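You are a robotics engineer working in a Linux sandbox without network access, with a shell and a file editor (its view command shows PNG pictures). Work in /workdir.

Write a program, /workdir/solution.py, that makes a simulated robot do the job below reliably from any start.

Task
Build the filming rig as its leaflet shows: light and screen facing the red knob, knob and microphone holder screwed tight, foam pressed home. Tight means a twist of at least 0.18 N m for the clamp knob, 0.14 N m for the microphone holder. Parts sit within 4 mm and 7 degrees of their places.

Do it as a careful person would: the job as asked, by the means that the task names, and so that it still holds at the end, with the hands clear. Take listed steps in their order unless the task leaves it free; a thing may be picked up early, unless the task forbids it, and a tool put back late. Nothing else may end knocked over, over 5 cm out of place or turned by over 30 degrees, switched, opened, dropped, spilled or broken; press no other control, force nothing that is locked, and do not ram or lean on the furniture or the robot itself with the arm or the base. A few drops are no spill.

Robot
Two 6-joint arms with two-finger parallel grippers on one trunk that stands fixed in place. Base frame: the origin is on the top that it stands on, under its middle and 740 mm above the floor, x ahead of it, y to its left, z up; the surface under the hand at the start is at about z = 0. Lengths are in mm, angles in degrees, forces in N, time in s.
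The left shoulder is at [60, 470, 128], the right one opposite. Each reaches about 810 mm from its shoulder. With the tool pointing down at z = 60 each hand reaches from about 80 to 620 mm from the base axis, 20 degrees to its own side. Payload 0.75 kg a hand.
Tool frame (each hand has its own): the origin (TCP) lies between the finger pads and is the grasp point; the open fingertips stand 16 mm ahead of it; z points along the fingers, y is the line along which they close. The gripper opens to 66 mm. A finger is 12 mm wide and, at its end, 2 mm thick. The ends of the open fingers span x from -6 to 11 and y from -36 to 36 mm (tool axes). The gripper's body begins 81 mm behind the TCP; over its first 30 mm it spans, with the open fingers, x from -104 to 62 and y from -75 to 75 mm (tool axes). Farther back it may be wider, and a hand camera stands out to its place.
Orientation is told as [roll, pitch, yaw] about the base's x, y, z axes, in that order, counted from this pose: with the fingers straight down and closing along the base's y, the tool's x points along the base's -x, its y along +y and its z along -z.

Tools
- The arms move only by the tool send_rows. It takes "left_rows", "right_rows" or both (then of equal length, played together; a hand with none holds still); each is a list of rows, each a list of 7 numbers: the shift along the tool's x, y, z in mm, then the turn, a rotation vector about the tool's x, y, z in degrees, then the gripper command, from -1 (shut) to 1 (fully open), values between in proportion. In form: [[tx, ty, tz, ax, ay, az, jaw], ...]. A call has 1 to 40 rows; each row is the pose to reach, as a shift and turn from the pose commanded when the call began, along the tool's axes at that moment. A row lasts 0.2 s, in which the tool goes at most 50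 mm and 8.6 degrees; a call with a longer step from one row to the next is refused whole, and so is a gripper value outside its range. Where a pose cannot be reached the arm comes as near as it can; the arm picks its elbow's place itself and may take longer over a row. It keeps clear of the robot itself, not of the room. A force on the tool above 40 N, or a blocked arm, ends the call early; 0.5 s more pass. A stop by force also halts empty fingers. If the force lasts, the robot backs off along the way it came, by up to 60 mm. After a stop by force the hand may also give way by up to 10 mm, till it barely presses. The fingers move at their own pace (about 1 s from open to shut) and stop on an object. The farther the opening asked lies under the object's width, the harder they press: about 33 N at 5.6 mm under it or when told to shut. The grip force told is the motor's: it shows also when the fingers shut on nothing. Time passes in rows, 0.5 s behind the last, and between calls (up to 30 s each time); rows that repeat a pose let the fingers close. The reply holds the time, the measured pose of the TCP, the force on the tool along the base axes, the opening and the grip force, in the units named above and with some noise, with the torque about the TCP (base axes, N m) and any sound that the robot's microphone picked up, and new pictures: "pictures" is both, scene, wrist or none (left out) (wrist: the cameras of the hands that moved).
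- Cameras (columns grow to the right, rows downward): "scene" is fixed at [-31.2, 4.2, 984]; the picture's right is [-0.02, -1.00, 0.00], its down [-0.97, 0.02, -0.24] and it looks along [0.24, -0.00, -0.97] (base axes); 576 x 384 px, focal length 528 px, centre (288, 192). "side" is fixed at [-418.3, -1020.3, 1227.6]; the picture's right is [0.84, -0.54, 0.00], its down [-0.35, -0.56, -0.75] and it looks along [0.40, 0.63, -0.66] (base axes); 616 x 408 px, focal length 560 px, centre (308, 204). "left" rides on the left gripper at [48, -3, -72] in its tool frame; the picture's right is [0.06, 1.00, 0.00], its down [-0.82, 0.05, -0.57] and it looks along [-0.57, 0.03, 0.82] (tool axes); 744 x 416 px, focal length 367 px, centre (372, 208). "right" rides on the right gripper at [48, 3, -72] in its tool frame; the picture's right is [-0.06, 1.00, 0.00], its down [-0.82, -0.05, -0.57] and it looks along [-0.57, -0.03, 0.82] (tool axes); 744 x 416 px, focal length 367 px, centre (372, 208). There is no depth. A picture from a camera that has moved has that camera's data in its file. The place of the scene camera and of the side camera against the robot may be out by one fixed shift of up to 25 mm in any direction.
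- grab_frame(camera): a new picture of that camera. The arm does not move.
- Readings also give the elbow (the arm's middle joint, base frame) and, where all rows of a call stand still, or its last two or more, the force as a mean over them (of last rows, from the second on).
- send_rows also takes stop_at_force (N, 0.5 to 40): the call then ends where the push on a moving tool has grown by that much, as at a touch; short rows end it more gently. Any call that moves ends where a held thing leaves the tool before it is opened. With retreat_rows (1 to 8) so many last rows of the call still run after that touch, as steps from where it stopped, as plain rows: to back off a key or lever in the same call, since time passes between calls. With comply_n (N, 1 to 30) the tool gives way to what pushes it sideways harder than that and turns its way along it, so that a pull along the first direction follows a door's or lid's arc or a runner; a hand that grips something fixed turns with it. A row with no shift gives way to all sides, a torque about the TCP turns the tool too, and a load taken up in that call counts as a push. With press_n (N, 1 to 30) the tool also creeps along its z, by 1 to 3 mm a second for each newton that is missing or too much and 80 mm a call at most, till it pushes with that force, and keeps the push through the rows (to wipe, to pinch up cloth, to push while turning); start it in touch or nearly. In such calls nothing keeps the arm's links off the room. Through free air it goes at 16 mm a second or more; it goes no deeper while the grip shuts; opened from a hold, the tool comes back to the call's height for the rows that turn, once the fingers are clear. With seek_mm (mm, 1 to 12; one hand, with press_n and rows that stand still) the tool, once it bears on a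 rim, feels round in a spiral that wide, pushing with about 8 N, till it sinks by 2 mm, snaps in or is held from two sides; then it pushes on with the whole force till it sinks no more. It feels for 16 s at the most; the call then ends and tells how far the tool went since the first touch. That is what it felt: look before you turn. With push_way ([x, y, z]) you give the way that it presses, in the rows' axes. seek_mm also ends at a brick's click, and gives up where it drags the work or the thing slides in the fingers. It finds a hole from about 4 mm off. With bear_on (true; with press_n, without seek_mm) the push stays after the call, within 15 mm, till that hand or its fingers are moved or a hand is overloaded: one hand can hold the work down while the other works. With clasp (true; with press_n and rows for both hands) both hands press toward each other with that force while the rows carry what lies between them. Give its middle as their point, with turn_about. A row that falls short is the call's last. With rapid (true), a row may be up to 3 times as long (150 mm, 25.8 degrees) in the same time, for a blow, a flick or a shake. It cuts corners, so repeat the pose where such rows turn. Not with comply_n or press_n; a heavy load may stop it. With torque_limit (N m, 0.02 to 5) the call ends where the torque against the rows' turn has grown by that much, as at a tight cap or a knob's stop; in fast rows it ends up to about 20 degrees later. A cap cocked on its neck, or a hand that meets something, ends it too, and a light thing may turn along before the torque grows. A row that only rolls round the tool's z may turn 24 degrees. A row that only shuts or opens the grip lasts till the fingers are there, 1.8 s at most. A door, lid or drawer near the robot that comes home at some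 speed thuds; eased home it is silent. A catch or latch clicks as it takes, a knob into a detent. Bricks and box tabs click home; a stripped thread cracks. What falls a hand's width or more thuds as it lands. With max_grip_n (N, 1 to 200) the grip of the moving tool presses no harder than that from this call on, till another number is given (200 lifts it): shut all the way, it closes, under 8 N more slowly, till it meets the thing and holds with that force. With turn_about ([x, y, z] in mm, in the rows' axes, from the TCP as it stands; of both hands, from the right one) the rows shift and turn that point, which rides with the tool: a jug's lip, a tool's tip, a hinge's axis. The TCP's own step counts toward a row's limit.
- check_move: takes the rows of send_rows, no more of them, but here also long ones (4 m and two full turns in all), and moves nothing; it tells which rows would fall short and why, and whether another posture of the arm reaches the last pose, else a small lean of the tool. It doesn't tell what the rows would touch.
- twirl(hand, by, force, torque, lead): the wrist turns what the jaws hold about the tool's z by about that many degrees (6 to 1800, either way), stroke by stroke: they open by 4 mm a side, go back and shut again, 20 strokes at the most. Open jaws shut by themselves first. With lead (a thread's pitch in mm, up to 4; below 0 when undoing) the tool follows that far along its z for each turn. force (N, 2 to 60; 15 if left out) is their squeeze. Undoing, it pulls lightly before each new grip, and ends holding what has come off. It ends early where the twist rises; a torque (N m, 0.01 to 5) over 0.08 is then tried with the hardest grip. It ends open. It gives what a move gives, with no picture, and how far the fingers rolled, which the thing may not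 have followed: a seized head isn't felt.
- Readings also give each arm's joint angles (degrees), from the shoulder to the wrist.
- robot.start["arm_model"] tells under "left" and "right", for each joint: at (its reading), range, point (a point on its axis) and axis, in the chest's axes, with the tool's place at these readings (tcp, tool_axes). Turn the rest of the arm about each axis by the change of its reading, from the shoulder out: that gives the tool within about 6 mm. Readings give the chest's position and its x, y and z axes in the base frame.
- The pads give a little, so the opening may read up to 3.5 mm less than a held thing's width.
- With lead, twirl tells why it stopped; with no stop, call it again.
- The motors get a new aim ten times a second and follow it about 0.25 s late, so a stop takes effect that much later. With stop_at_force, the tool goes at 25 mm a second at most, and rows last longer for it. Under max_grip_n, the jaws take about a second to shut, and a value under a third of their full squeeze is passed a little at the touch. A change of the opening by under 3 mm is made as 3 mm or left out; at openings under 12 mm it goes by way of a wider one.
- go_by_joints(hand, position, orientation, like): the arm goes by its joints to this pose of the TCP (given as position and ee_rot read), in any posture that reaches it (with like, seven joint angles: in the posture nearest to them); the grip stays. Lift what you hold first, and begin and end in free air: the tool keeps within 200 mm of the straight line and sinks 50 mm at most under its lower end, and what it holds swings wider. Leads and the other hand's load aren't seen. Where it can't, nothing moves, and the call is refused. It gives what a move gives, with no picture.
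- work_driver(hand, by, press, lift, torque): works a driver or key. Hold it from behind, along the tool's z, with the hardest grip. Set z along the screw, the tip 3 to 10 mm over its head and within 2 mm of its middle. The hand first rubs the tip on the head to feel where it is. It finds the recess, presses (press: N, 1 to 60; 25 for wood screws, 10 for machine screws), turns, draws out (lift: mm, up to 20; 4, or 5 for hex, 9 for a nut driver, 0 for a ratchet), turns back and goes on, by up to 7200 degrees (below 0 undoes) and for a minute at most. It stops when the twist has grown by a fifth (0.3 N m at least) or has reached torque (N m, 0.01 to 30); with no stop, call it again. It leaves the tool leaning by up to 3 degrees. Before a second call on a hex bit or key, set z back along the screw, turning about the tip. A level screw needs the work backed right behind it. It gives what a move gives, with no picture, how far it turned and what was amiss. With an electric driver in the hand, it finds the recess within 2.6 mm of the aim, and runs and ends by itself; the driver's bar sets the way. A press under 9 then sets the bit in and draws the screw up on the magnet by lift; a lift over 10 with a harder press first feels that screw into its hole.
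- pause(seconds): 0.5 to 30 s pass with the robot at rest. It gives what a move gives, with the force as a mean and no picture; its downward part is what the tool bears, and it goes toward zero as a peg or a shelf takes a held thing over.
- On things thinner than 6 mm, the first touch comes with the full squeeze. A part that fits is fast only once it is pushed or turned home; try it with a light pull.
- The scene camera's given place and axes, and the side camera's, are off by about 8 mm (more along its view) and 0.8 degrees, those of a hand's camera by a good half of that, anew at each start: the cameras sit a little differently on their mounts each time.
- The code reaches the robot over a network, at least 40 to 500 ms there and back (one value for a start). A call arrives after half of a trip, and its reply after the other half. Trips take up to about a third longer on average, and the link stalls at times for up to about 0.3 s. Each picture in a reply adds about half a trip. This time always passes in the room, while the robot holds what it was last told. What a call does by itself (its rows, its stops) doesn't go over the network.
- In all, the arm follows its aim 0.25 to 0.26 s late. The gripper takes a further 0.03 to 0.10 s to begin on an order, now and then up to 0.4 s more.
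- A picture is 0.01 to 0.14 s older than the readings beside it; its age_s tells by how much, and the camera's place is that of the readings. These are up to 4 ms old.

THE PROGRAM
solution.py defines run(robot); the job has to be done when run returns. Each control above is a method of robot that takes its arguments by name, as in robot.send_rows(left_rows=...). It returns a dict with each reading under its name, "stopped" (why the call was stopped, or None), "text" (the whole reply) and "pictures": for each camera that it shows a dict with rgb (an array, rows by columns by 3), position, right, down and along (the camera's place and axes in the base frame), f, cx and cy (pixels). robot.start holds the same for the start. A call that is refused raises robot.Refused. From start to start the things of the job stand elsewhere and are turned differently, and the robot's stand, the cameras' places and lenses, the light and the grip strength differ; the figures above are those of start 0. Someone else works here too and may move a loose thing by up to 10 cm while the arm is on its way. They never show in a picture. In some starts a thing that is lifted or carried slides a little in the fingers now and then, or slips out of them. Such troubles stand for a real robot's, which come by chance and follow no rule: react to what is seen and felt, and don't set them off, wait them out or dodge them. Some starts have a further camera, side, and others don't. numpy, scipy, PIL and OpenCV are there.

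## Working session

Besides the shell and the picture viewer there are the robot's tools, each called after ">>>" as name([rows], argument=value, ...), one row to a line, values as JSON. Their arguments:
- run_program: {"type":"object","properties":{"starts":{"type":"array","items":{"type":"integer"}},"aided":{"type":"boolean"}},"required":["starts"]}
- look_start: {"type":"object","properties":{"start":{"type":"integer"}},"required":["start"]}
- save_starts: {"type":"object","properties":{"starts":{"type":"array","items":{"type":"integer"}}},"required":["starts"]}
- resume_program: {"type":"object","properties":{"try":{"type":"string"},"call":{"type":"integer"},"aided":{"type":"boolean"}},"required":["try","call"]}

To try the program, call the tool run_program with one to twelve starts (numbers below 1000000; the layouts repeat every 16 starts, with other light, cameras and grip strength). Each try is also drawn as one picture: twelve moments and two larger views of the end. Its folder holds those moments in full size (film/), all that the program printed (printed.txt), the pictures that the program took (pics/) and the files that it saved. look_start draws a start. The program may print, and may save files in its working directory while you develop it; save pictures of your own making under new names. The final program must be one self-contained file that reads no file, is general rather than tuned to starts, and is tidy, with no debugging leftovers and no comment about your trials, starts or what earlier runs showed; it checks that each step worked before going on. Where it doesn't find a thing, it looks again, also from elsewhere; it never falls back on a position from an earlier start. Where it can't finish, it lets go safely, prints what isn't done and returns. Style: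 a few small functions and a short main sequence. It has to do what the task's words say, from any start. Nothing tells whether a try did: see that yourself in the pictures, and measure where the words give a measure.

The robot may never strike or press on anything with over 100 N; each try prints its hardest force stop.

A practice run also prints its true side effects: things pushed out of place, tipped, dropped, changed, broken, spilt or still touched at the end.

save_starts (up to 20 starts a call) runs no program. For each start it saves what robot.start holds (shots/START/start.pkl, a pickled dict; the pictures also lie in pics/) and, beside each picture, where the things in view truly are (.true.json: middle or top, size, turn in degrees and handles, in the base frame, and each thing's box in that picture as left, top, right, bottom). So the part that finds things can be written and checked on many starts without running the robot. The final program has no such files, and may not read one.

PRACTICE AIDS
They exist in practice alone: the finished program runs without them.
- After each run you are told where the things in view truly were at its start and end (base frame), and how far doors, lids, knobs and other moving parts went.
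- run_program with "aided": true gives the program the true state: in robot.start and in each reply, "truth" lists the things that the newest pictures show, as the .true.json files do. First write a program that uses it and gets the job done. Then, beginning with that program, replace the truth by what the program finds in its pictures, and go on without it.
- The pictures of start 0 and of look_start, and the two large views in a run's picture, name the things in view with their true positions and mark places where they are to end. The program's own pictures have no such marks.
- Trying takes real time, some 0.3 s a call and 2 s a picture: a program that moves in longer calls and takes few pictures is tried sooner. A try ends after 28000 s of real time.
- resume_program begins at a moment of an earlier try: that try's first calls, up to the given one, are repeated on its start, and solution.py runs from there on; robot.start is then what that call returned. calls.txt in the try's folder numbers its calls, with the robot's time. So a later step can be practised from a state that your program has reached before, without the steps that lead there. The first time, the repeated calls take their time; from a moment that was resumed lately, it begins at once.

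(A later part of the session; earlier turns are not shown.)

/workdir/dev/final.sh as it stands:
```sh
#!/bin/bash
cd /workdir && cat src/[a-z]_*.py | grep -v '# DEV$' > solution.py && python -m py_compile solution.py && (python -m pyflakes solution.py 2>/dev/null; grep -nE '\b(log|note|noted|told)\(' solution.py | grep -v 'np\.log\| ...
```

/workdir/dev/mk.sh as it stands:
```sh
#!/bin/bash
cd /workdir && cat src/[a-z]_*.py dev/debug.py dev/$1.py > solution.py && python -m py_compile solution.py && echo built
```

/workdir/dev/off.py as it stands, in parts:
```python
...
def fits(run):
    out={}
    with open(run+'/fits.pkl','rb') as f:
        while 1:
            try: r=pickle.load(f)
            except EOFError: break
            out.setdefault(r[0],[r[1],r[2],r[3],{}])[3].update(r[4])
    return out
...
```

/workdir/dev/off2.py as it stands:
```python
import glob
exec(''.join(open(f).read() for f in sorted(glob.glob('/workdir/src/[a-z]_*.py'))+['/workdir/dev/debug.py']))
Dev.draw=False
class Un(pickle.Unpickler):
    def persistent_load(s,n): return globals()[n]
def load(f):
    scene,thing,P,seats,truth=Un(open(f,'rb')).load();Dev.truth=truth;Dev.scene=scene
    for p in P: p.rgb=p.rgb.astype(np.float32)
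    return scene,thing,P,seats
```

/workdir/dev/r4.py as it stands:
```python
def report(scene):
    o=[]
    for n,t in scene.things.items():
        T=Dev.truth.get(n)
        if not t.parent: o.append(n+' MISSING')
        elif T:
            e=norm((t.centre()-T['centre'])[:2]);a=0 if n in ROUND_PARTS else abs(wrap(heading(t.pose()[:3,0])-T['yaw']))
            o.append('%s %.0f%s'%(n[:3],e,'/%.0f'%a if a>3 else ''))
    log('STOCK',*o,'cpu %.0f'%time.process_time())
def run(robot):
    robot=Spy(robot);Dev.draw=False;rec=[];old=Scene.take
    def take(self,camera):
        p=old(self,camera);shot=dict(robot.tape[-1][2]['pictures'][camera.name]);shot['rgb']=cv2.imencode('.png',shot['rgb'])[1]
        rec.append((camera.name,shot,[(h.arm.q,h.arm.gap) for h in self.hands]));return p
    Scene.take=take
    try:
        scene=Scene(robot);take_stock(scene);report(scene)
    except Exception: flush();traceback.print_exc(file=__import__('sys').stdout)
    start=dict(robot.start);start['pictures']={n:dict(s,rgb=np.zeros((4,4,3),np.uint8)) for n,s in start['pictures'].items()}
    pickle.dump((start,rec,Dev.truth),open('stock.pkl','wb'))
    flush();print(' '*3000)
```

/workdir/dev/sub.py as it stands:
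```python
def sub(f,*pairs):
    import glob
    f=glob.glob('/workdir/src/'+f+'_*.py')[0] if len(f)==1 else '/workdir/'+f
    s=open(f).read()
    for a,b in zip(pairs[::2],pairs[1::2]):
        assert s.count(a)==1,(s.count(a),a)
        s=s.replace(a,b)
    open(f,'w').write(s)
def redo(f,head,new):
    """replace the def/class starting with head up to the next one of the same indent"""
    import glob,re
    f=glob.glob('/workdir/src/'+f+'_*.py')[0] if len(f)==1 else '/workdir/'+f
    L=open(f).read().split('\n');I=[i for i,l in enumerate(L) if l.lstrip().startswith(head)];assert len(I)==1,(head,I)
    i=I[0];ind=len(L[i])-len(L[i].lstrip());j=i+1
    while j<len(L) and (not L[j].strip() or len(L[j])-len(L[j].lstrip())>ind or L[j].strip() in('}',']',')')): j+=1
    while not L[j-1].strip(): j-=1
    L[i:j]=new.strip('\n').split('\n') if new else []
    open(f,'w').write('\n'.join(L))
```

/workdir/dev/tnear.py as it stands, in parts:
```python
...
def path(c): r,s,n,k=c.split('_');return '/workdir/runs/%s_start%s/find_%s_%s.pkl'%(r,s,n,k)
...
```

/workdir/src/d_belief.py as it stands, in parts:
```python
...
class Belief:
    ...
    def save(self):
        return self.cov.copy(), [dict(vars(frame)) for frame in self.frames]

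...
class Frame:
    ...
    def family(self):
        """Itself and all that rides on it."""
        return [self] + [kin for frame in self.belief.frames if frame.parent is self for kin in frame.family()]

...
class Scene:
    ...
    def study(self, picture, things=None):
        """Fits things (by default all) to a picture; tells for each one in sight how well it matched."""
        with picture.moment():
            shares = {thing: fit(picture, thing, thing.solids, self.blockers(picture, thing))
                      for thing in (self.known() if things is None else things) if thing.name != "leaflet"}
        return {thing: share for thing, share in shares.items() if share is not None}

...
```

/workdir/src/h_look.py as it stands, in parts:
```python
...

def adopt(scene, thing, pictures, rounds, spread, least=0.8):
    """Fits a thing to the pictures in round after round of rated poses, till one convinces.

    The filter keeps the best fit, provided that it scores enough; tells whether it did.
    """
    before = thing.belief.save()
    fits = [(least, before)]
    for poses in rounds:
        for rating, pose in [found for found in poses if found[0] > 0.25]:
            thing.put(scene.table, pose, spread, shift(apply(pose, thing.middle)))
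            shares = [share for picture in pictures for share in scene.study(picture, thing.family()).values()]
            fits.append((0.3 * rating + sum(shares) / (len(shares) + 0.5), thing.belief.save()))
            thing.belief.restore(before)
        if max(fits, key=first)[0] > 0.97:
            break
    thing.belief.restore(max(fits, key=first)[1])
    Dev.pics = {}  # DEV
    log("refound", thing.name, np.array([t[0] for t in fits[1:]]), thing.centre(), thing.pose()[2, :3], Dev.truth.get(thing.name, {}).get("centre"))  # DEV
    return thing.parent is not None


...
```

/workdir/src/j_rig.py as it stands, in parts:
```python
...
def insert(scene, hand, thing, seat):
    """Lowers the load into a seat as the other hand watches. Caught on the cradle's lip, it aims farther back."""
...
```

```bash
cd /workdir && python - <<'E'
import sys;sys.path.insert(0,'dev')
from sub import *
sub('h',"""            shares = [share for picture in pictures for share in scene.study(picture, thing.family()).values()]
            fits.append((0.3 * rating + sum(shares) / (len(shares) + 0.5), thing.belief.save()))
""","""            fits.append((0.3 * rating + agreement(scene, thing, pictures), thing.belief.save()))
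""",
"def adopt(",'''def agreement(scene, thing, pictures):
    """Fits a thing to the pictures and tells how well it matches; what stands on it counts a little, too."""
    seen = [(share, 4 if kin is thing else 1)
            for picture in pictures for kin, share in scene.study(picture, thing.family()).items()]
    return sum(share * weight for share, weight in seen) / (sum(weight for _, weight in seen) + 2)


def adopt(''')
E
python dev/tstock.py 053_ 054_
```

```text
215  bas 5 boa 5 lea 12 cra 5 kno 5 hol 5 pos 4 rin 5 pho 5 mic 4 foa 5  | ba:109,84 bo:107,86 fo:111 kn:111 cr:108 mi:116 ho:107,56 14s
304  bas 5 boa 7 lea 22 cra 5 kno 4 hol 5 pos 6 rin 6 pho 7 mic 6 foa 4  | ba:108,83 bo:106,70 fo:119 kn:119 cr:105 mi:107 ho:100,52 13s
305  bas 5 boa 5 lea 23 cra 6 kno 5 hol 5 pos 5 rin 5 pho 5 mic 5 foa 6  | ba:114,87 bo:109,84 fo:122 kn:111 cr:112 mi:115 ho:104 11s
306  bas 3 boa 3 lea 15 cra 4 kno 5 hol 5 pos 3 rin 4 pho 3 mic 2 foa 4  | ba:111,74 bo:107,81 fo:121 kn:118 cr:110 mi:110 ho:104,54 13s
307  bas 5 boa 5 lea 16 cra 4 kno 3 hol 3 pos 4 rin 5 pho 5 mic 4 foa 5  | ba:112,89 bo:109,89 fo:120 kn:114 cr:116 mi:115 ho:112,51 14s
308  bas 4 boa 4 lea 14 cra 3 kno 4 hol 4 pos 4 rin 4 pho 4 mic 4 foa 4  | ba:114,76 bo:107,83 fo:117 kn:112 cr:112 mi:114 ho:107,54 12s
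309  bas 3 boa 3 lea 17 cra 2 kno 3 hol 3 pos 3 rin 3 pho 3 mic 4 foa 2  | ba:112,87 bo:109,85 fo:113 kn:116 cr:108 mi:116 ho:109,67 13s
310  bas 2 boa 4 lea 23 cra 4 kno 1 hol 4 pos 4 rin 4 pho 4 mic 4 foa 2  | ba:112,86 bo:104,82 fo:116 kn:112 cr:105 mi:113 ho:101,57 14s
311  bas 3 boa 4 lea 15 cra 4 kno 2 hol 4 pos 4 rin 4 pho 4 mic 3 foa 5  | ba:112,86 bo:108,84 fo:118 kn:113 cr:107 mi:114 ho:108,61 13s
312  bas 3 boa 3 lea 13 cra 4 kno 6 hol 5 pos 3 rin 4 pho 3 mic 3 foa 5  | ba:108,81 bo:105,70 fo:120 kn:108 cr:102 mi:110 ho:105 15s
313  bas 5 boa 6 lea 16 cra 4 kno 4 hol 4 pos 6 rin 6 pho 6 mic 6 foa 5  | ba:109,84 bo:108,91 fo:117 kn:115 cr:115 mi:112 ho:107,52 13s
314  bas 3 boa 4 lea 14 cra 1 kno 3 hol 1 pos 4 rin 4 pho 4 mic 5 foa 2  | ba:110,86 bo:109,80 fo:115 kn:118 cr:108 mi:112 ho:102,56 14s
315  bas 3 boa 5 lea 19 cra 3 kno 4 hol 4 pos 4 rin 5 pho 5 mic 4 foa 3  | ba:111,89 bo:110,82 fo:120 kn:110 cr:109 mi:115 ho:104 12s
```

```bash
cd /workdir && dev/final.sh && awk 'length>120' solution.py && cp solution.py final_v3.py && rm -rf src_bak8 && cp -r src src_bak8
```

```text
2140 solution.py
0
```

>>> run_program(starts=[407,408,409,410,411,412,413,414])

```text
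start 407: the program ran to its end; ended at 1370 s after 597 calls; force stops 0; side effects: none; picture: runs/057_start407/film.png
truly, at the start (base frame, mm): filming rig base middle [234.0, -31.0, 22.0], turned 176.0 degrees; square post middle [364.0, 168.0, 60.0], turned -69.0 degrees; ring light middle [468.0, 260.0, 104.0], turned -69.0 degrees; phone cradle middle [305.0, -421.0, 17.0], turned 46.0 degrees; phone middle [407.0, 237.0, 47.0], turned -69.0 degrees; microphone middle [229.0, 204.0, 45.0], turned 3.0 degrees; clamp knob middle [108.0, -256.0, 13.0], turned 178.0 degrees; microphone holder middle [385.0, -171.0, 14.0], turned -50.0 degrees; foam cover middle [415.0, -313.0, 21.0], turned -145.0 degrees; parts board middle [407.0, 237.0, 20.0], turned -69.0 degrees; leaflet middle [601.0, -126.0, 133.0], turned -92.0 degrees
truly, at the end (base frame, mm): filming rig base middle [234.0, -31.0, 22.0], turned 176.0 degrees; square post middle [261.0, -80.0, 64.0], turned 176.0 degrees; ring light middle [261.0, -80.0, 175.0], turned 177.0 degrees; phone cradle middle [266.0, -4.0, 33.0], turned 176.0 degrees; phone middle [264.0, -32.0, 57.0], turned 176.0 degrees; microphone middle [143.0, -25.0, 101.0], turned 105.0 degrees; clamp knob middle [268.0, 19.0, 35.0], turned -59.0 degrees; microphone holder middle [142.0, -25.0, 48.0], turned -62.0 degrees; foam cover middle [143.0, -25.0, 139.0], turned -76.0 degrees; parts board middle [402.0, 237.0, 20.0], turned -69.0 degrees; label feeder middle [260.0, 808.0, 38.0], turned -90.0 degrees
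Setback: the left hand stopped in row 8 (left hand): the held thing left the tool; the commanded pose is now the measured one.
The rig is built.

start 408: the program ran to its end; ended at 1150 s after 555 calls; force stops 0; side effects: none; picture: runs/057_start408/film.png
truly, at the start (base frame, mm): filming rig base middle [211.0, -48.0, 22.0], turned 9.0 degrees; square post middle [218.0, 136.0, 60.0], turned -94.0 degrees; ring light middle [351.0, 177.0, 104.0], turned -94.0 degrees; phone cradle middle [147.0, -277.0, 17.0], turned -56.0 degrees; phone middle [286.0, 182.0, 47.0], turned -94.0 degrees; microphone middle [147.0, 112.0, 45.0], turned -156.0 degrees; clamp knob middle [366.0, -392.0, 13.0], turned -177.0 degrees; microphone holder middle [262.0, -261.0, 14.0], turned 103.0 degrees; foam cover middle [326.0, -269.0, 21.0], turned -4.0 degrees; leaflet middle [528.0, -138.0, 133.0], turned -89.0 degrees; parts board middle [286.0, 182.0, 20.0], turned -94.0 degrees
truly, at the end (base frame, mm): filming rig base middle [212.0, -49.0, 22.0], turned 9.0 degrees; square post middle [175.0, -6.0, 64.0], turned -81.0 degrees; ring light middle [174.0, -6.0, 175.0], turned 9.0 degrees; phone cradle middle [187.0, -82.0, 33.0], turned 9.0 degrees; phone middle [184.0, -54.0, 57.0], turned 9.0 degrees; microphone middle [302.0, -35.0, 101.0], turned -148.0 degrees; clamp knob middle [190.0, -105.0, 35.0], turned 167.0 degrees; microphone holder middle [303.0, -35.0, 48.0], turned 174.0 degrees; foam cover middle [302.0, -35.0, 139.0], turned 71.0 degrees; parts board middle [286.0, 182.0, 20.0], turned -94.0 degrees; label feeder middle [160.0, 808.0, 38.0], turned -90.0 degrees
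The rig is built.

start 409: the program ran to its end; ended at 1592 s after 614 calls; force stops 0; side effects: none; picture: runs/057_start409/film.png
truly, at the start (base frame, mm): filming rig base middle [352.0, -18.0, 22.0], turned -96.0 degrees; square post middle [384.0, 221.0, 60.0], turned -105.0 degrees; ring light middle [523.0, 236.0, 104.0], turned -105.0 degrees; phone cradle middle [180.0, -127.0, 17.0], turned -162.0 degrees; phone middle [460.0, 253.0, 47.0], turned -105.0 degrees; microphone middle [511.0, 70.0, 45.0], turned 65.0 degrees; clamp knob middle [281.0, -371.0, 13.0], turned 63.0 degrees; microphone holder middle [308.0, -427.0, 14.0], turned 179.0 degrees; foam cover middle [375.0, -250.0, 21.0], turned -118.0 degrees; parts board middle [460.0, 253.0, 20.0], turned -105.0 degrees; leaflet middle [608.0, -236.0, 133.0], turned -86.0 degrees
truly, at the end (base frame, mm): filming rig base middle [351.0, -18.0, 22.0], turned -96.0 degrees; square post middle [402.0, 7.0, 64.0], turned -96.0 degrees; ring light middle [402.0, 7.0, 175.0], turned -96.0 degrees; phone cradle middle [326.0, 16.0, 33.0], turned -96.0 degrees; phone middle [354.0, 14.0, 57.0], turned -96.0 degrees; microphone middle [341.0, -109.0, 101.0], turned 149.0 degrees; clamp knob middle [303.0, 18.0, 35.0], turned -71.0 degrees; microphone holder middle [341.0, -109.0, 48.0], turned -62.0 degrees; foam cover middle [341.0, -109.0, 139.0], turned -128.0 degrees; label feeder middle [260.0, 808.0, 38.0], turned -90.0 degrees; parts board middle [460.0, 253.0, 20.0], turned -105.0 degrees
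Setback: the holder isn't where it was.
The rig is built.

start 410: the program ran to its end; ended at 1701 s after 694 calls; force stops 0; side effects: none; picture: runs/057_start410/film.png
truly, at the start (base frame, mm): filming rig base middle [288.0, -129.0, 22.0], turned -31.0 degrees; square post middle [279.0, 87.0, 60.0], turned -61.0 degrees; ring light middle [369.0, 193.0, 104.0], turned -61.0 degrees; phone cradle middle [276.0, -388.0, 17.0], turned -66.0 degrees; phone middle [312.0, 162.0, 47.0], turned -61.0 degrees; microphone middle [532.0, 236.0, 45.0], turned 21.0 degrees; clamp knob middle [473.0, -86.0, 13.0], turned -141.0 degrees; microphone holder middle [365.0, -473.0, 14.0], turned 65.0 degrees; foam cover middle [433.0, -310.0, 21.0], turned -63.0 degrees; parts board middle [312.0, 162.0, 20.0], turned -61.0 degrees; leaflet middle [631.0, -183.0, 133.0], turned -89.0 degrees
truly, at the end (base frame, mm): filming rig base middle [288.0, -129.0, 22.0], turned -31.0 degrees; square post middle [287.0, -72.0, 64.0], turned -121.0 degrees; ring light middle [287.0, -71.0, 175.0], turned -31.0 degrees; phone cradle middle [247.0, -139.0, 33.0], turned -30.0 degrees; phone middle [262.0, -115.0, 57.0], turned -31.0 degrees; microphone middle [367.0, -176.0, 101.0], turned 128.0 degrees; clamp knob middle [236.0, -158.0, 35.0], turned -65.0 degrees; microphone holder middle [367.0, -176.0, 48.0], turned -68.0 degrees; foam cover middle [367.0, -176.0, 139.0], turned -128.0 degrees
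The rig is built.

start 411: the program ran to its end; ended at 1411 s after 669 calls; force stops 0; side effects: none; picture: runs/057_start411/film.png
truly, at the start (base frame, mm): filming rig base middle [270.0, -80.0, 22.0], turned 18.0 degrees; square post middle [358.0, 242.0, 60.0], turned -123.0 degrees; ring light middle [495.0, 213.0, 104.0], turned -123.0 degrees; phone cradle middle [216.0, -286.0, 17.0], turned -36.0 degrees; phone middle [440.0, 248.0, 47.0], turned -123.0 degrees; microphone middle [212.0, 200.0, 45.0], turned 35.0 degrees; clamp knob middle [428.0, -313.0, 13.0], turned 176.0 degrees; microphone holder middle [336.0, -268.0, 14.0], turned 25.0 degrees; foam cover middle [417.0, -249.0, 21.0], turned -103.0 degrees; leaflet middle [585.0, -289.0, 133.0], turned -93.0 degrees; parts board middle [440.0, 248.0, 20.0], turned -123.0 degrees
truly, at the end (base frame, mm): filming rig base middle [270.0, -80.0, 22.0], turned 18.0 degrees; square post middle [226.0, -44.0, 64.0], turned -161.0 degrees; ring light middle [226.0, -44.0, 175.0], turned 19.0 degrees; phone cradle middle [251.0, -117.0, 33.0], turned 19.0 degrees; phone middle [242.0, -90.0, 57.0], turned 18.0 degrees; microphone middle [358.0, -51.0, 101.0], turned -94.0 degrees; clamp knob middle [258.0, -139.0, 35.0], turned 115.0 degrees; microphone holder middle [358.0, -51.0, 48.0], turned -70.0 degrees; foam cover middle [358.0, -51.0, 139.0], turned 169.0 degrees; parts board middle [439.0, 249.0, 20.0], turned -123.0 degrees; label feeder middle [260.0, 808.0, 38.0], turned -90.0 degrees; leaflet middle [585.0, -289.0, 133.0], turned -93.0 degrees
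The rig is built.

start 412: the program ran to its end; ended at 1399 s after 630 calls; force stops 0; side effects: none; picture: runs/057_start412/film.png
truly, at the start (base frame, mm): filming rig base middle [212.0, 21.0, 22.0], turned 79.0 degrees; square post middle [372.0, 209.0, 60.0], turned -105.0 degrees; ring light middle [511.0, 224.0, 104.0], turned -105.0 degrees; phone cradle middle [284.0, -207.0, 17.0], turned 74.0 degrees; phone middle [448.0, 241.0, 47.0], turned -105.0 degrees; microphone middle [402.0, 88.0, 45.0], turned -99.0 degrees; clamp knob middle [170.0, -260.0, 13.0], turned 158.0 degrees; microphone holder middle [386.0, -228.0, 14.0], turned -1.0 degrees; foam cover middle [123.0, -198.0, 21.0], turned -80.0 degrees; leaflet middle [560.0, -131.0, 133.0], turned -86.0 degrees; parts board middle [448.0, 241.0, 20.0], turned -105.0 degrees
truly, at the end (base frame, mm): filming rig base middle [212.0, 21.0, 22.0], turned 78.0 degrees; square post middle [159.0, 1.0, 64.0], turned -12.0 degrees; ring light middle [160.0, 1.0, 175.0], turned 78.0 degrees; phone cradle middle [235.0, -14.0, 33.0], turned 78.0 degrees; phone middle [207.0, -8.0, 57.0], turned 78.0 degrees; microphone middle [231.0, 111.0, 101.0], turned -125.0 degrees; clamp knob middle [257.0, -19.0, 35.0], turned -142.0 degrees; microphone holder middle [231.0, 111.0, 48.0], turned 127.0 degrees; foam cover middle [231.0, 111.0, 139.0], turned 46.0 degrees; parts board middle [448.0, 242.0, 20.0], turned -105.0 degrees
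Setback: the holder isn't where it was.
Setback: the left hand stopped in row 8 (left hand): the held thing left the tool; the commanded pose is now the measured one.
The rig is built.

start 413: the program ran to its end; ended at 1358 s after 745 calls; force stops 0; side effects: none; picture: runs/057_start413/film.png
truly, at the start (base frame, mm): filming rig base middle [233.0, -62.0, 22.0], turned 91.0 degrees; square post middle [97.0, 180.0, 60.0], turned -94.0 degrees; ring light middle [231.0, 221.0, 104.0], turned -94.0 degrees; phone cradle middle [180.0, -275.0, 17.0], turned -19.0 degrees; phone middle [166.0, 225.0, 47.0], turned -94.0 degrees; microphone middle [58.0, 117.0, 45.0], turned -148.0 degrees; clamp knob middle [261.0, -232.0, 13.0], turned 56.0 degrees; microphone holder middle [39.0, -215.0, 14.0], turned 70.0 degrees; foam cover middle [100.0, -320.0, 21.0], turned 176.0 degrees; leaflet middle [451.0, -204.0, 133.0], turned -96.0 degrees; parts board middle [166.0, 225.0, 20.0], turned -94.0 degrees
truly, at the end (base frame, mm): filming rig base middle [233.0, -63.0, 22.0], turned 91.0 degrees; square post middle [186.0, -94.0, 64.0], turned -177.0 degrees; ring light middle [186.0, -93.0, 175.0], turned 94.0 degrees; phone cradle middle [262.0, -91.0, 33.0], turned 91.0 degrees; phone middle [234.0, -92.0, 57.0], turned 92.0 degrees; microphone middle [230.0, 29.0, 101.0], turned -131.0 degrees; clamp knob middle [285.0, -91.0, 35.0], turned 136.0 degrees; microphone holder middle [230.0, 29.0, 48.0], turned -149.0 degrees; foam cover middle [230.0, 29.0, 139.0], turned -59.0 degrees; leaflet middle [451.0, -204.0, 133.0], turned -96.0 degrees; parts board middle [166.0, 225.0, 20.0], turned -94.0 degrees; label feeder middle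 [160.0, 808.0, 38.0], turned -90.0 degrees
The rig is built.

start 414: the program ran to its end; ended at 1310 s after 607 calls; force stops 0; side effects: none; picture: runs/057_start414/film.png
truly, at the start (base frame, mm): filming rig base middle [210.0, 9.0, 22.0], turned 24.0 degrees; square post middle [400.0, 287.0, 60.0], turned -108.0 degrees; ring light middle [539.0, 293.0, 104.0], turned -108.0 degrees; phone cradle middle [428.0, -241.0, 17.0], turned 143.0 degrees; phone middle [477.0, 314.0, 47.0], turned -108.0 degrees; microphone middle [394.0, 190.0, 15.0], turned -22.0 degrees; clamp knob middle [203.0, -232.0, 13.0], turned 95.0 degrees; microphone holder middle [460.0, 134.0, 14.0], turned 106.0 degrees; foam cover middle [473.0, -68.0, 21.0], turned -136.0 degrees; leaflet middle [627.0, -44.0, 133.0], turned -92.0 degrees; parts board middle [477.0, 314.0, 20.0], turned -108.0 degrees
truly, at the end (base frame, mm): filming rig base middle [210.0, 9.0, 22.0], turned 24.0 degrees; square post middle [163.0, 40.0, 64.0], turned 24.0 degrees; ring light middle [163.0, 40.0, 175.0], turned 24.0 degrees; phone cradle middle [194.0, -30.0, 33.0], turned 25.0 degrees; phone middle [182.0, -4.0, 57.0], turned 25.0 degrees; microphone middle [294.0, 47.0, 101.0], turned -63.0 degrees; clamp knob middle [203.0, -51.0, 35.0], turned 142.0 degrees; microphone holder middle [294.0, 46.0, 48.0], turned 88.0 degrees; foam cover middle [294.0, 47.0, 139.0], turned -112.0 degrees; parts board middle [474.0, 315.0, 20.0], turned -108.0 degrees
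Setback: the phone can't be brought to its place from where it seems to be.
The rig is built.
```

>>> run_program(starts=[415,416,417,418,419,420,421,422])

```text
start 415: the program ran to its end; ended at 906 s after 274 calls; force stops 0; side effects: none; picture: runs/058_start415/film.png
truly, at the start (base frame, mm): filming rig base middle [271.0, -27.0, 22.0], turned 175.0 degrees; square post middle [195.0, 182.0, 60.0], turned -110.0 degrees; ring light middle [334.0, 183.0, 104.0], turned -110.0 degrees; phone cradle middle [424.0, -405.0, 17.0], turned -110.0 degrees; phone middle [274.0, 206.0, 47.0], turned -110.0 degrees; microphone middle [212.0, 104.0, 45.0], turned -145.0 degrees; clamp knob middle [402.0, -206.0, 13.0], turned 122.0 degrees; microphone holder middle [358.0, -285.0, 14.0], turned 58.0 degrees; foam cover middle [293.0, -189.0, 21.0], turned 103.0 degrees; parts board middle [274.0, 206.0, 20.0], turned -110.0 degrees; leaflet middle [626.0, -194.0, 133.0], turned -92.0 degrees
truly, at the end (base frame, mm): filming rig base middle [271.0, -27.0, 22.0], turned 175.0 degrees; square post middle [195.0, 182.0, 60.0], turned -110.0 degrees; ring light middle [334.0, 183.0, 104.0], turned -110.0 degrees; phone cradle middle [424.0, -405.0, 17.0], turned -110.0 degrees; phone middle [274.0, 206.0, 47.0], turned -110.0 degrees; microphone middle [212.0, 104.0, 45.0], turned -145.0 degrees; clamp knob middle [402.0, -206.0, 13.0], turned 122.0 degrees; microphone holder middle [358.0, -285.0, 14.0], turned 58.0 degrees; foam cover middle [293.0, -189.0, 21.0], turned 103.0 degrees; label feeder middle [260.0, 808.0, 38.0], turned -90.0 degrees; parts board middle [274.0, 206.0, 20.0], turned -110.0 degrees
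Setback: the cradle can't be brought to its place from where it seems to be.
Setback: the cradle can't be brought to its place from where it seems to be.
Setback: the cradle can't be brought to its place from where it seems to be.
Setback: the cradle can't be brought to its place from where it seems to be.
Setback: the cradle can't be brought to its place from where it seems to be.
Setback: the cradle can't be brought to its place from where it seems to be.
Setback: the cradle can't be brought to its place from where it seems to be.
Setback: the cradle can't be brought to its place from where it seems to be.
Setback: the cradle can't be brought to its place from where it seems to be.
Setback: the cradle can't be brought to its place from where it seems to be.
Setback: the cradle can't be brought to its place from where it seems to be.
Setback: the cradle can't be brought to its place from where it seems to be.
Setback: the cradle can't be brought to its place from where it seems to be.
Setback: the cradle can't be brought to its place from where it seems to be.
Setback: the cradle can't be brought to its place from where it seems to be.
Setback: the cradle can't be brought to its place from where it seems to be.
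Not done: cradle, knob, holder, post, ring, phone, microphone, foam.

start 416: the program ran to its end; ended at 1249 s after 575 calls; force stops 0; side effects: none; picture: runs/058_start416/film.png
truly, at the start (base frame, mm): filming rig base middle [272.0, -69.0, 22.0], turned 179.0 degrees; square post middle [181.0, 113.0, 60.0], turned -56.0 degrees; ring light middle [261.0, 227.0, 104.0], turned -56.0 degrees; phone cradle middle [43.0, -121.0, 17.0], turned -34.0 degrees; phone middle [208.0, 191.0, 47.0], turned -56.0 degrees; microphone middle [277.0, 94.0, 45.0], turned -21.0 degrees; clamp knob middle [281.0, -249.0, 13.0], turned 106.0 degrees; microphone holder middle [147.0, -244.0, 14.0], turned -112.0 degrees; foam cover middle [369.0, -291.0, 21.0], turned -9.0 degrees; leaflet middle [525.0, -94.0, 133.0], turned -89.0 degrees; parts board middle [208.0, 191.0, 20.0], turned -56.0 degrees
truly, at the end (base frame, mm): filming rig base middle [271.0, -69.0, 22.0], turned 179.0 degrees; square post middle [301.0, -117.0, 64.0], turned -90.0 degrees; ring light middle [301.0, -117.0, 175.0], turned -180.0 degrees; phone cradle middle [302.0, -40.0, 33.0], turned 179.0 degrees; phone middle [302.0, -69.0, 57.0], turned 179.0 degrees; microphone middle [179.0, -67.0, 101.0], turned -82.0 degrees; clamp knob middle [302.0, -17.0, 35.0], turned -157.0 degrees; microphone holder middle [179.0, -67.0, 48.0], turned -56.0 degrees; foam cover middle [179.0, -67.0, 139.0], turned 58.0 degrees; parts board middle [208.0, 191.0, 20.0], turned -56.0 degrees; label feeder middle [160.0, 808.0, 38.0], turned -90.0 degrees
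The rig is built.

start 417: the program ran to its end; ended at 1327 s after 636 calls; force stops 0; side effects: none; picture: runs/058_start417/film.png
truly, at the start (base frame, mm): filming rig base middle [328.0, -37.0, 22.0], turned -80.0 degrees; square post middle [304.0, 176.0, 60.0], turned -90.0 degrees; ring light middle [434.0, 226.0, 104.0], turned -90.0 degrees; phone cradle middle [214.0, -368.0, 17.0], turned -113.0 degrees; phone middle [369.0, 226.0, 47.0], turned -90.0 degrees; microphone middle [211.0, 200.0, 45.0], turned -52.0 degrees; clamp knob middle [478.0, -185.0, 13.0], turned -105.0 degrees; microphone holder middle [309.0, -279.0, 14.0], turned 2.0 degrees; foam cover middle [173.0, -195.0, 21.0], turned 72.0 degrees; parts board middle [369.0, 226.0, 20.0], turned -90.0 degrees; leaflet middle [616.0, -215.0, 133.0], turned -89.0 degrees
truly, at the end (base frame, mm): filming rig base middle [329.0, -36.0, 22.0], turned -80.0 degrees; square post middle [371.0, 2.0, 64.0], turned -170.0 degrees; ring light middle [371.0, 2.0, 175.0], turned -80.0 degrees; phone cradle middle [294.0, -12.0, 33.0], turned -81.0 degrees; phone middle [323.0, -7.0, 57.0], turned -80.0 degrees; microphone middle [344.0, -127.0, 101.0], turned 5.0 degrees; clamp knob middle [272.0, -16.0, 35.0], turned -58.0 degrees; microphone holder middle [345.0, -127.0, 48.0], turned -74.0 degrees; foam cover middle [344.0, -127.0, 139.0], turned 22.0 degrees; parts board middle [369.0, 226.0, 20.0], turned -90.0 degrees; label feeder middle [260.0, 808.0, 38.0], turned -90.0 degrees
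The rig is built.

start 418: the program ran to its end; ended at 1541 s after 626 calls; force stops 0; side effects: none; picture: runs/058_start418/film.png
truly, at the start (base frame, mm): filming rig base middle [212.0, -42.0, 22.0], turned -2.0 degrees; square post middle [261.0, 107.0, 60.0], turned -83.0 degrees; ring light middle [384.0, 172.0, 104.0], turned -83.0 degrees; phone cradle middle [439.0, -15.0, 17.0], turned -10.0 degrees; phone middle [320.0, 164.0, 47.0], turned -83.0 degrees; microphone middle [198.0, 269.0, 45.0], turned 75.0 degrees; clamp knob middle [402.0, -123.0, 13.0], turned 176.0 degrees; microphone holder middle [423.0, -282.0, 14.0], turned 118.0 degrees; foam cover middle [246.0, -198.0, 21.0], turned 3.0 degrees; parts board middle [320.0, 164.0, 20.0], turned -83.0 degrees; leaflet middle [618.0, -152.0, 133.0], turned -88.0 degrees
truly, at the end (base frame, mm): filming rig base middle [212.0, -43.0, 22.0], turned -2.0 degrees; square post middle [185.0, 6.0, 64.0], turned -92.0 degrees; ring light middle [185.0, 6.0, 175.0], turned -2.0 degrees; phone cradle middle [182.0, -71.0, 33.0], turned -2.0 degrees; phone middle [184.0, -43.0, 57.0], turned -2.0 degrees; microphone middle [304.0, -46.0, 101.0], turned -91.0 degrees; clamp knob middle [181.0, -94.0, 35.0], turned -11.0 degrees; microphone holder middle [304.0, -46.0, 48.0], turned -55.0 degrees; foam cover middle [304.0, -46.0, 139.0], turned -74.0 degrees
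The rig is built.

start 419: the program ran to its end; ended at 1581 s after 679 calls; force stops 0; side effects: none; picture: runs/058_start419/film.png
truly, at the start (base frame, mm): filming rig base middle [375.0, -47.0, 22.0], turned 92.0 degrees; square post middle [391.0, 168.0, 60.0], turned -72.0 degrees; ring light middle [499.0, 256.0, 104.0], turned -72.0 degrees; phone cradle middle [299.0, -250.0, 17.0], turned -154.0 degrees; phone middle [437.0, 236.0, 47.0], turned -72.0 degrees; microphone middle [202.0, 245.0, 45.0], turned 104.0 degrees; clamp knob middle [109.0, -232.0, 13.0], turned 163.0 degrees; microphone holder middle [244.0, 61.0, 14.0], turned 54.0 degrees; foam cover middle [391.0, -248.0, 21.0], turned -143.0 degrees; parts board middle [437.0, 236.0, 20.0], turned -72.0 degrees; leaflet middle [628.0, -158.0, 133.0], turned -89.0 degrees
truly, at the end (base frame, mm): filming rig base middle [375.0, -47.0, 22.0], turned 92.0 degrees; square post middle [329.0, -79.0, 64.0], turned -177.0 degrees; ring light middle [329.0, -80.0, 175.0], turned 93.0 degrees; phone cradle middle [406.0, -75.0, 33.0], turned 92.0 degrees; phone middle [378.0, -75.0, 57.0], turned 93.0 degrees; microphone middle [372.0, 45.0, 101.0], turned -59.0 degrees; clamp knob middle [429.0, -75.0, 35.0], turned -97.0 degrees; microphone holder middle [372.0, 45.0, 48.0], turned -171.0 degrees; foam cover middle [372.0, 45.0, 139.0], turned 91.0 degrees; label feeder middle [260.0, 808.0, 38.0], turned -90.0 degrees; parts board middle [430.0, 234.0, 20.0], turned -71.0 degrees
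The rig is built.

start 420: the program ran to its end; ended at 1621 s after 641 calls; force stops 0; side effects: none; picture: runs/058_start420/film.png
truly, at the start (base frame, mm): filming rig base middle [328.0, 12.0, 22.0], turned -179.0 degrees; square post middle [380.0, 169.0, 60.0], turned -88.0 degrees; ring light middle [509.0, 223.0, 104.0], turned -88.0 degrees; phone cradle middle [239.0, -199.0, 17.0], turned -128.0 degrees; phone middle [444.0, 221.0, 47.0], turned -88.0 degrees; microphone middle [223.0, 194.0, 45.0], turned 148.0 degrees; clamp knob middle [319.0, -350.0, 13.0], turned 63.0 degrees; microphone holder middle [380.0, -164.0, 14.0], turned 93.0 degrees; foam cover middle [426.0, -287.0, 21.0], turned 131.0 degrees; parts board middle [444.0, 221.0, 20.0], turned -88.0 degrees; leaflet middle [612.0, -156.0, 133.0], turned -96.0 degrees
truly, at the end (base frame, mm): filming rig base middle [328.0, 12.0, 22.0], turned -179.0 degrees; square post middle [358.0, -36.0, 64.0], turned -179.0 degrees; ring light middle [358.0, -36.0, 175.0], turned -180.0 degrees; phone cradle middle [357.0, 41.0, 33.0], turned -179.0 degrees; phone middle [356.0, 13.0, 57.0], turned -179.0 degrees; microphone middle [236.0, 10.0, 101.0], turned 118.0 degrees; clamp knob middle [357.0, 64.0, 35.0], turned -51.0 degrees; microphone holder middle [236.0, 11.0, 48.0], turned 47.0 degrees; foam cover middle [236.0, 10.0, 139.0], turned 32.0 degrees; label feeder middle [260.0, 808.0, 38.0], turned -90.0 degrees; parts board middle [442.0, 221.0, 20.0], turned -88.0 degrees
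Setback: the right hand stopped in row 10 (right hand): the held thing left the tool; the commanded pose is now the measured one.
The rig is built.

start 421: the program ran to its end; ended at 1137 s after 552 calls; force stops 0; side effects: none; picture: runs/058_start421/film.png
truly, at the start (base frame, mm): filming rig base middle [244.0, -46.0, 22.0], turned -17.0 degrees; square post middle [395.0, 157.0, 60.0], turned -76.0 degrees; ring light middle [510.0, 236.0, 104.0], turned -76.0 degrees; phone cradle middle [335.0, -429.0, 17.0], turned 73.0 degrees; phone middle [446.0, 220.0, 47.0], turned -76.0 degrees; microphone middle [209.0, 176.0, 45.0], turned -174.0 degrees; clamp knob middle [199.0, -340.0, 13.0], turned -170.0 degrees; microphone holder middle [445.0, -130.0, 14.0], turned 45.0 degrees; foam cover middle [431.0, -383.0, 21.0], turned -78.0 degrees; parts board middle [446.0, 220.0, 20.0], turned -76.0 degrees; leaflet middle [618.0, -175.0, 133.0], turned -90.0 degrees
truly, at the end (base frame, mm): filming rig base middle [245.0, -47.0, 22.0], turned -16.0 degrees; square post middle [229.0, 7.0, 64.0], turned -106.0 degrees; ring light middle [229.0, 7.0, 175.0], turned -16.0 degrees; phone cradle middle [208.0, -66.0, 33.0], turned -17.0 degrees; phone middle [216.0, -40.0, 57.0], turned -17.0 degrees; microphone middle [333.0, -73.0, 101.0], turned -86.0 degrees; clamp knob middle [201.0, -88.0, 35.0], turned 120.0 degrees; microphone holder middle [333.0, -73.0, 48.0], turned -66.0 degrees; foam cover middle [333.0, -73.0, 139.0], turned -129.0 degrees; label feeder middle [260.0, 808.0, 38.0], turned -90.0 degrees; parts board middle [448.0, 221.0, 20.0], turned -77.0 degrees
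The rig is built.

start 422: the program ran to its end; ended at 1362 s after 650 calls; force stops 0; side effects: none; picture: runs/058_start422/film.png
truly, at the start (base frame, mm): filming rig base middle [188.0, -101.0, 22.0], turned -64.0 degrees; square post middle [385.0, 166.0, 60.0], turned -61.0 degrees; ring light middle [475.0, 272.0, 104.0], turned -61.0 degrees; phone cradle middle [456.0, 30.0, 17.0], turned 57.0 degrees; phone middle [418.0, 241.0, 47.0], turned -61.0 degrees; microphone middle [244.0, 254.0, 45.0], turned 5.0 degrees; clamp knob middle [326.0, -414.0, 13.0], turned 54.0 degrees; microphone holder middle [392.0, -71.0, 14.0], turned 97.0 degrees; foam cover middle [196.0, -296.0, 21.0], turned 85.0 degrees; parts board middle [418.0, 241.0, 20.0], turned -61.0 degrees; leaflet middle [628.0, -160.0, 133.0], turned -87.0 degrees
truly, at the end (base frame, mm): filming rig base middle [189.0, -101.0, 22.0], turned -64.0 degrees; square post middle [219.0, -54.0, 64.0], turned -153.0 degrees; ring light middle [219.0, -54.0, 175.0], turned -64.0 degrees; phone cradle middle [149.0, -87.0, 33.0], turned -64.0 degrees; phone middle [175.0, -75.0, 57.0], turned -64.0 degrees; microphone middle [230.0, -184.0, 101.0], turned 61.0 degrees; clamp knob middle [129.0, -97.0, 35.0], turned 97.0 degrees; microphone holder middle [230.0, -184.0, 48.0], turned 166.0 degrees; foam cover middle [230.0, -184.0, 139.0], turned 4.0 degrees; parts board middle [418.0, 241.0, 20.0], turned -61.0 degrees; label feeder middle [260.0, 808.0, 38.0], turned -90.0 degrees
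The rig is built.
```

View /workdir/runs/058_start415/film.png

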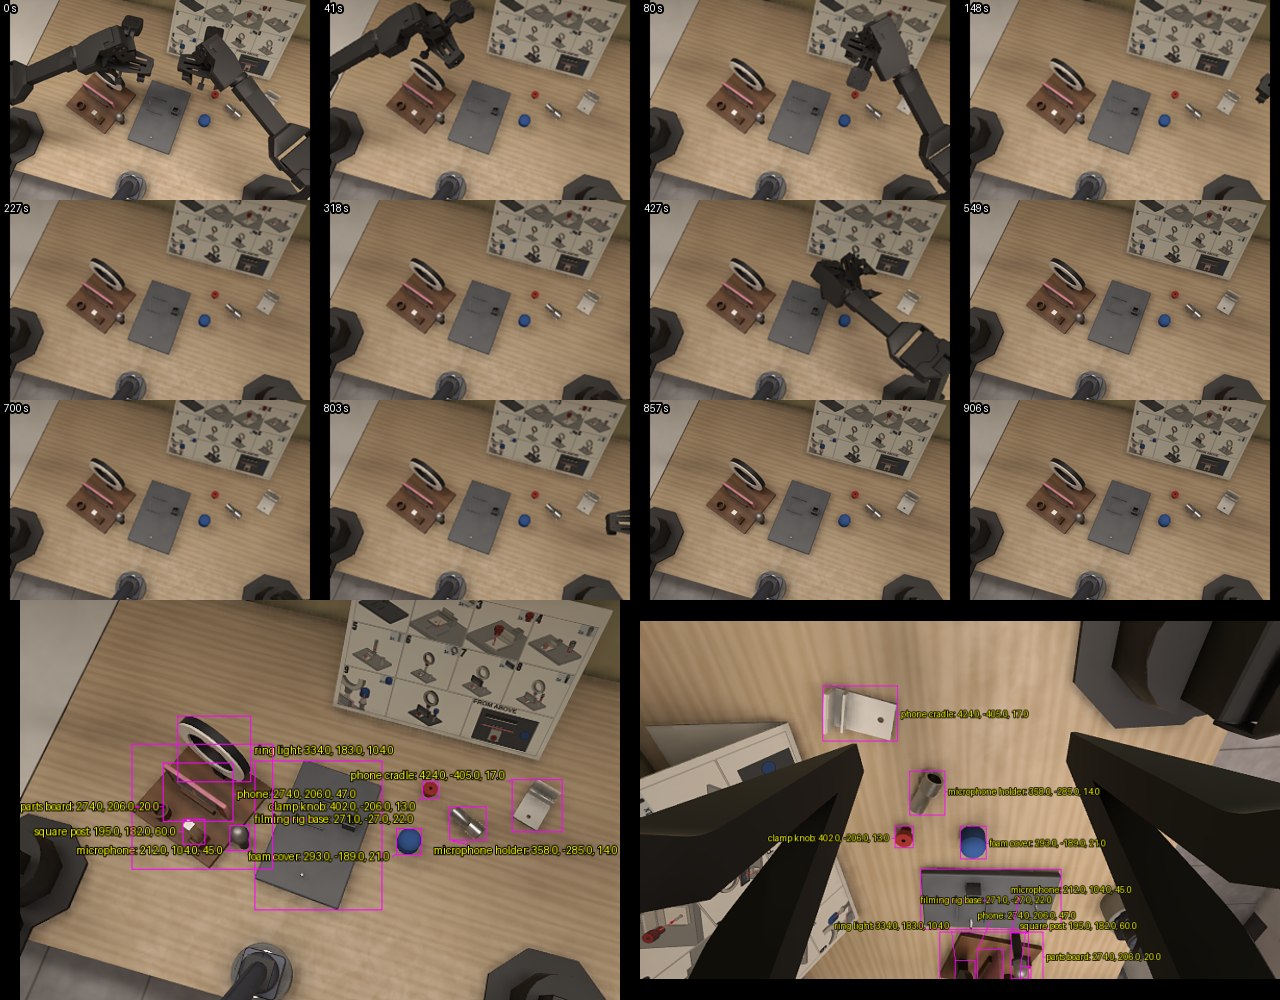

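```bash
cd /workdir; ls -t dev | head -60 | tr '\n' ' '; grep -l plan_legs dev/*.py; grep -h "plan " runs/0[34]*_start47/printed.txt runs/0*_start15/printed.txt runs/0[34]*_start30/printed.txt runs/0[34]*_start14/printed.txt | cut -c1-150
```

```text
needstat.py r5.py tstock2.py tstock.py r4.py r3.py tnear.py tleaf2.py tleaf.py off2.py rec.sh phone_stats.py r2.py f.sh worst.py debug.py treg.py tring.py final.sh e10.py e11.py r1.py snap.py off.py tplan2.py e9.py sum.sh tplan.py e8.py pr.sh mk.sh t2.py tfind.py sub.py col.py e7.py handfit.py e6.py e5.py e4.py fit0.py fing3.py small2.py small.py fing2.py fing.py kin.py fit1.py e3.py e2.py lib0.py mont.py e1.py sheet.py dev/tplan.py
[45 126s] plan cradle 14 22 [2.4] 2.39
[78 190s] plan knob 9 18 [3.] 3.03
[231 539s] plan holder 17 26 [3.1] 3.12
[340 783s] plan post 31 36 [1.5] 1.54
[406 884s] plan ring 136 181 [2.1] 2.09
[450 970s] plan phone 149 12 [ 8.1 10.2  7.5] 7.48
[546 1140s] plan microphone 31 41 [1.4] 1.43
[590 1219s] plan foam 10 28 [2.4] 2.41
[45 130s] plan cradle 14 22 [2.4] 2.39
[81 201s] plan knob 9 18 [3.] 3.01
[215 527s] plan holder 17 26 [3.1] 3.11
[341 803s] plan post 29 36 [1.6] 1.55
[390 887s] plan ring 137 181 [2.1] 2.1
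[433 981s] plan phone 149 12 [7.4 9.5 7.3] 7.33
[511 1123s] plan microphone 31 41 [1.4] 1.42
[555 1204s] plan foam 10 28 [2.4] 2.4
[45 135s] plan cradle 14 23 [2.4] 2.38
[71 215s] plan cradle 14 23 [2.4] 2.38
[105 298s] plan knob 12 19 [2.9] 2.93
[248 648s] plan holder 6 24 [3.8] 3.77
[359 917s] plan post 19 38 [1.1] 1.09
[398 986s] plan ring 112 208 [2.4] 2.42
[436 1063s] plan phone 149 8 [5.4] 5.37
[483 1153s] plan microphone 20 40 [2.7] 2.65
[524 1227s] plan foam 14 26 [2.9] 2.9
[45 127s] plan cradle 15 23 [2.4] 2.38
[82 199s] plan knob 12 19 [2.9] 2.95
[216 518s] plan holder 6 24 [3.8] 3.79
[347 808s] plan post 20 38 [1.1] 1.09
[403 907s] plan ring 113 207 [2.3] 2.33
[448 999s] plan phone 149 9 [5.4] 5.42
[499 1094s] plan microphone 20 40 [2.7] 2.65
[551 1186s] plan foam 14 26 [2.9] 2.93
```

```bash
cd /workdir && cat dev/tplan.py dev/tleaf2.py; dev/mk.sh r4
```

```text
import sys
exec(open('/workdir/dev/off.py').read())
L=[]
def log(*a): L.append(a)
for s in range(int(sys.argv[1]),16,2):
    sc=layout(s);print(s,end=': ')
    for n,(seat,*d) in SEATS.items():
        th=sc.things[n];t=time.process_time()
        try: legs=plan_legs(sc,th);out=''.join(l.hand.name[0]+'%d'%angle_between(l.grasp.pose[:3,2],-Z)+('@%d'%l.grasp.pose[0,3] if n in('ring','phone') else '')+('R' if l.grasp.width==23 else '') for l in legs)
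        except Setback as e: out='FAIL %d %d'%L[-1][2:4]
        print(n[:4],out,'%.1f (%.0fs)'%(L[-1][-1],time.process_time()-t),end=' | ',flush=True)
        th.put(sc.things['base'],seat,np.zeros(6))
    print()
exec(open('/workdir/dev/off2.py').read())
scene,thing,P,seats=load('/workdir/runs/043_start124/find_leaflet_44.pkl')
clues=[Clue(scene,p,thing) for p in P];G=true_pose(thing);print(apply(G,thing.middle))
for d in(0,-105):
    T=G@shift(d,0,0);r,m=scan(clues,thing.solids,T,GRID*10,2);T=shift(m)@T;print(d,r,m,scan(clues,thing.solids,T,GRID*3,.6))
    print([('%.2f/%d'%(lambda a:(a[0][0],a[1]))(c.rate(thing.solids,T,GRID[:1]*0,2))) for c in clues])
    mv=np.outer(range(-240,241,15),T[:3,0]);R,C=zip(*[c.rate(thing.solids,T,mv,2) for c in clues]);print(np.array(C)@R/(sum(C)+2))
    print(room_round(scene.known(),apply(T,thing.skin)).min())
built
```

>>> run_program(starts=[414,415], aided=true)

```text
start 414: the program ran to its end; ended at 110 s after 44 calls; force stops 0; side effects: none; picture: runs/059_start414/film.png
truly, at the start (base frame, mm): filming rig base middle [210.0, 9.0, 22.0], turned 24.0 degrees; square post middle [400.0, 287.0, 60.0], turned -108.0 degrees; ring light middle [539.0, 293.0, 104.0], turned -108.0 degrees; phone cradle middle [428.0, -241.0, 17.0], turned 143.0 degrees; phone middle [477.0, 314.0, 47.0], turned -108.0 degrees; microphone middle [394.0, 190.0, 15.0], turned -22.0 degrees; clamp knob middle [203.0, -232.0, 13.0], turned 95.0 degrees; microphone holder middle [460.0, 134.0, 14.0], turned 106.0 degrees; foam cover middle [473.0, -68.0, 21.0], turned -136.0 degrees; leaflet middle [627.0, -44.0, 133.0], turned -92.0 degrees; parts board middle [477.0, 314.0, 20.0], turned -108.0 degrees
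truly, at the end (base frame, mm): filming rig base middle [210.0, 9.0, 22.0], turned 24.0 degrees; square post middle [400.0, 287.0, 60.0], turned -108.0 degrees; ring light middle [539.0, 293.0, 104.0], turned -108.0 degrees; phone cradle middle [428.0, -241.0, 17.0], turned 143.0 degrees; phone middle [477.0, 314.0, 47.0], turned -108.0 degrees; microphone middle [394.0, 190.0, 15.0], turned -22.0 degrees; clamp knob middle [203.0, -232.0, 13.0], turned 95.0 degrees; microphone holder middle [460.0, 134.0, 14.0], turned 106.0 degrees; foam cover middle [473.0, -68.0, 21.0], turned -136.0 degrees; parts board middle [477.0, 314.0, 20.0], turned -108.0 degrees

start 415: the program ran to its end; ended at 112 s after 44 calls; force stops 0; side effects: none; picture: runs/059_start415/film.png
truly, at the start (base frame, mm): filming rig base middle [271.0, -27.0, 22.0], turned 175.0 degrees; square post middle [195.0, 182.0, 60.0], turned -110.0 degrees; ring light middle [334.0, 183.0, 104.0], turned -110.0 degrees; phone cradle middle [424.0, -405.0, 17.0], turned -110.0 degrees; phone middle [274.0, 206.0, 47.0], turned -110.0 degrees; microphone middle [212.0, 104.0, 45.0], turned -145.0 degrees; clamp knob middle [402.0, -206.0, 13.0], turned 122.0 degrees; microphone holder middle [358.0, -285.0, 14.0], turned 58.0 degrees; foam cover middle [293.0, -189.0, 21.0], turned 103.0 degrees; parts board middle [274.0, 206.0, 20.0], turned -110.0 degrees; leaflet middle [626.0, -194.0, 133.0], turned -92.0 degrees
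truly, at the end (base frame, mm): filming rig base middle [271.0, -27.0, 22.0], turned 175.0 degrees; square post middle [195.0, 182.0, 60.0], turned -110.0 degrees; ring light middle [334.0, 183.0, 104.0], turned -110.0 degrees; phone cradle middle [424.0, -405.0, 17.0], turned -110.0 degrees; phone middle [274.0, 206.0, 47.0], turned -110.0 degrees; microphone middle [212.0, 104.0, 45.0], turned -145.0 degrees; clamp knob middle [402.0, -206.0, 13.0], turned 122.0 degrees; microphone holder middle [358.0, -285.0, 14.0], turned 58.0 degrees; foam cover middle [293.0, -189.0, 21.0], turned 103.0 degrees; label feeder middle [260.0, 808.0, 38.0], turned -90.0 degrees; parts board middle [274.0, 206.0, 20.0], turned -110.0 degrees
```

```bash
cd /workdir && for s in 414 415; do grep -v "^  pic" runs/059_start$s/printed.txt | cut -c1-170 | grep "leaf\|STOCK\|refound"; done
```

```text
[44 110s] refound base [1.09 0.73] [208.23   6.08  21.7 ] [0. 0. 1.] [210.0, 9.0, 22.0]
[44 110s] refound board [1.06 0.83] [479.57 308.68  20.  ] [0. 0. 1.] [477.0, 314.0, 20.0]
[44 110s]     spot leaflet [605.57 -51.46 131.88] [-23.19  24.69 -91.2 ] 0.81
[44 110s] find leaflet 0.81
[44 110s] refound foam [1.21] [471.49 -73.54  20.85] [0. 0. 1.] [473.0, -68.0, 21.0]
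[44 110s] refound knob [1.14] [ 199.45 -235.1    12.76] [0. 0. 1.] [203.0, -232.0, 13.0]
[44 110s] refound cradle [1.07] [ 424.31 -245.42   16.8 ] [0. 0. 1.] [428.0, -241.0, 17.0]
[44 110s] refound microphone [0.56 1.1 ] [394.48 185.87  15.11] [-0.99 -0.    0.12] [394.0, 190.0, 15.0]
[44 110s] refound holder [0.59 1.02] [459.01 129.07  13.98] [-1.   -0.    0.07] [460.0, 134.0, 14.0]
[44 110s] STOCK bas 3 boa 5 lea 23 cra 6 kno 5 hol 5 pos 4 rin 5 pho 5 mic 4 foa 5 cpu 17
[44 112s] refound base [1.1  0.84] [271.72 -26.96  21.7 ] [0. 0. 1.] [271.0, -27.0, 22.0]
[44 112s] refound board [1.09 0.76] [272.87 206.24  20.  ] [0. 0. 1.] [274.0, 206.0, 20.0]
[44 112s]     spot leaflet [309.04 623.89 131.88] [-30.3   0.    0. ] 0.6
[44 112s] find leaflet 0.6
[44 112s] refound foam [1.21] [ 293.48 -189.29   21.02] [0. 0. 1.] [293.0, -189.0, 21.0]
[44 112s] refound knob [1.18] [ 402.29 -206.48   12.93] [0. 0. 1.] [402.0, -206.0, 13.0]
[44 112s] refound cradle [1.1] [ 424.89 -405.12   16.9 ] [0. 0. 1.] [424.0, -405.0, 17.0]
[44 112s] refound microphone [1.11] [211.68 103.57  44.51] [0. 0. 1.] [212.0, 104.0, 45.0]
[44 112s] refound holder [1.06] [ 358.65 -285.78   13.99] [-1.    0.    0.07] [358.0, -285.0, 14.0]
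[44 112s] STOCK bas 0 boa 1 lea 877/92 cra 1 kno 1 hol 1 pos 1 rin 0 pho 1 mic 1 foa 1 cpu 14
```

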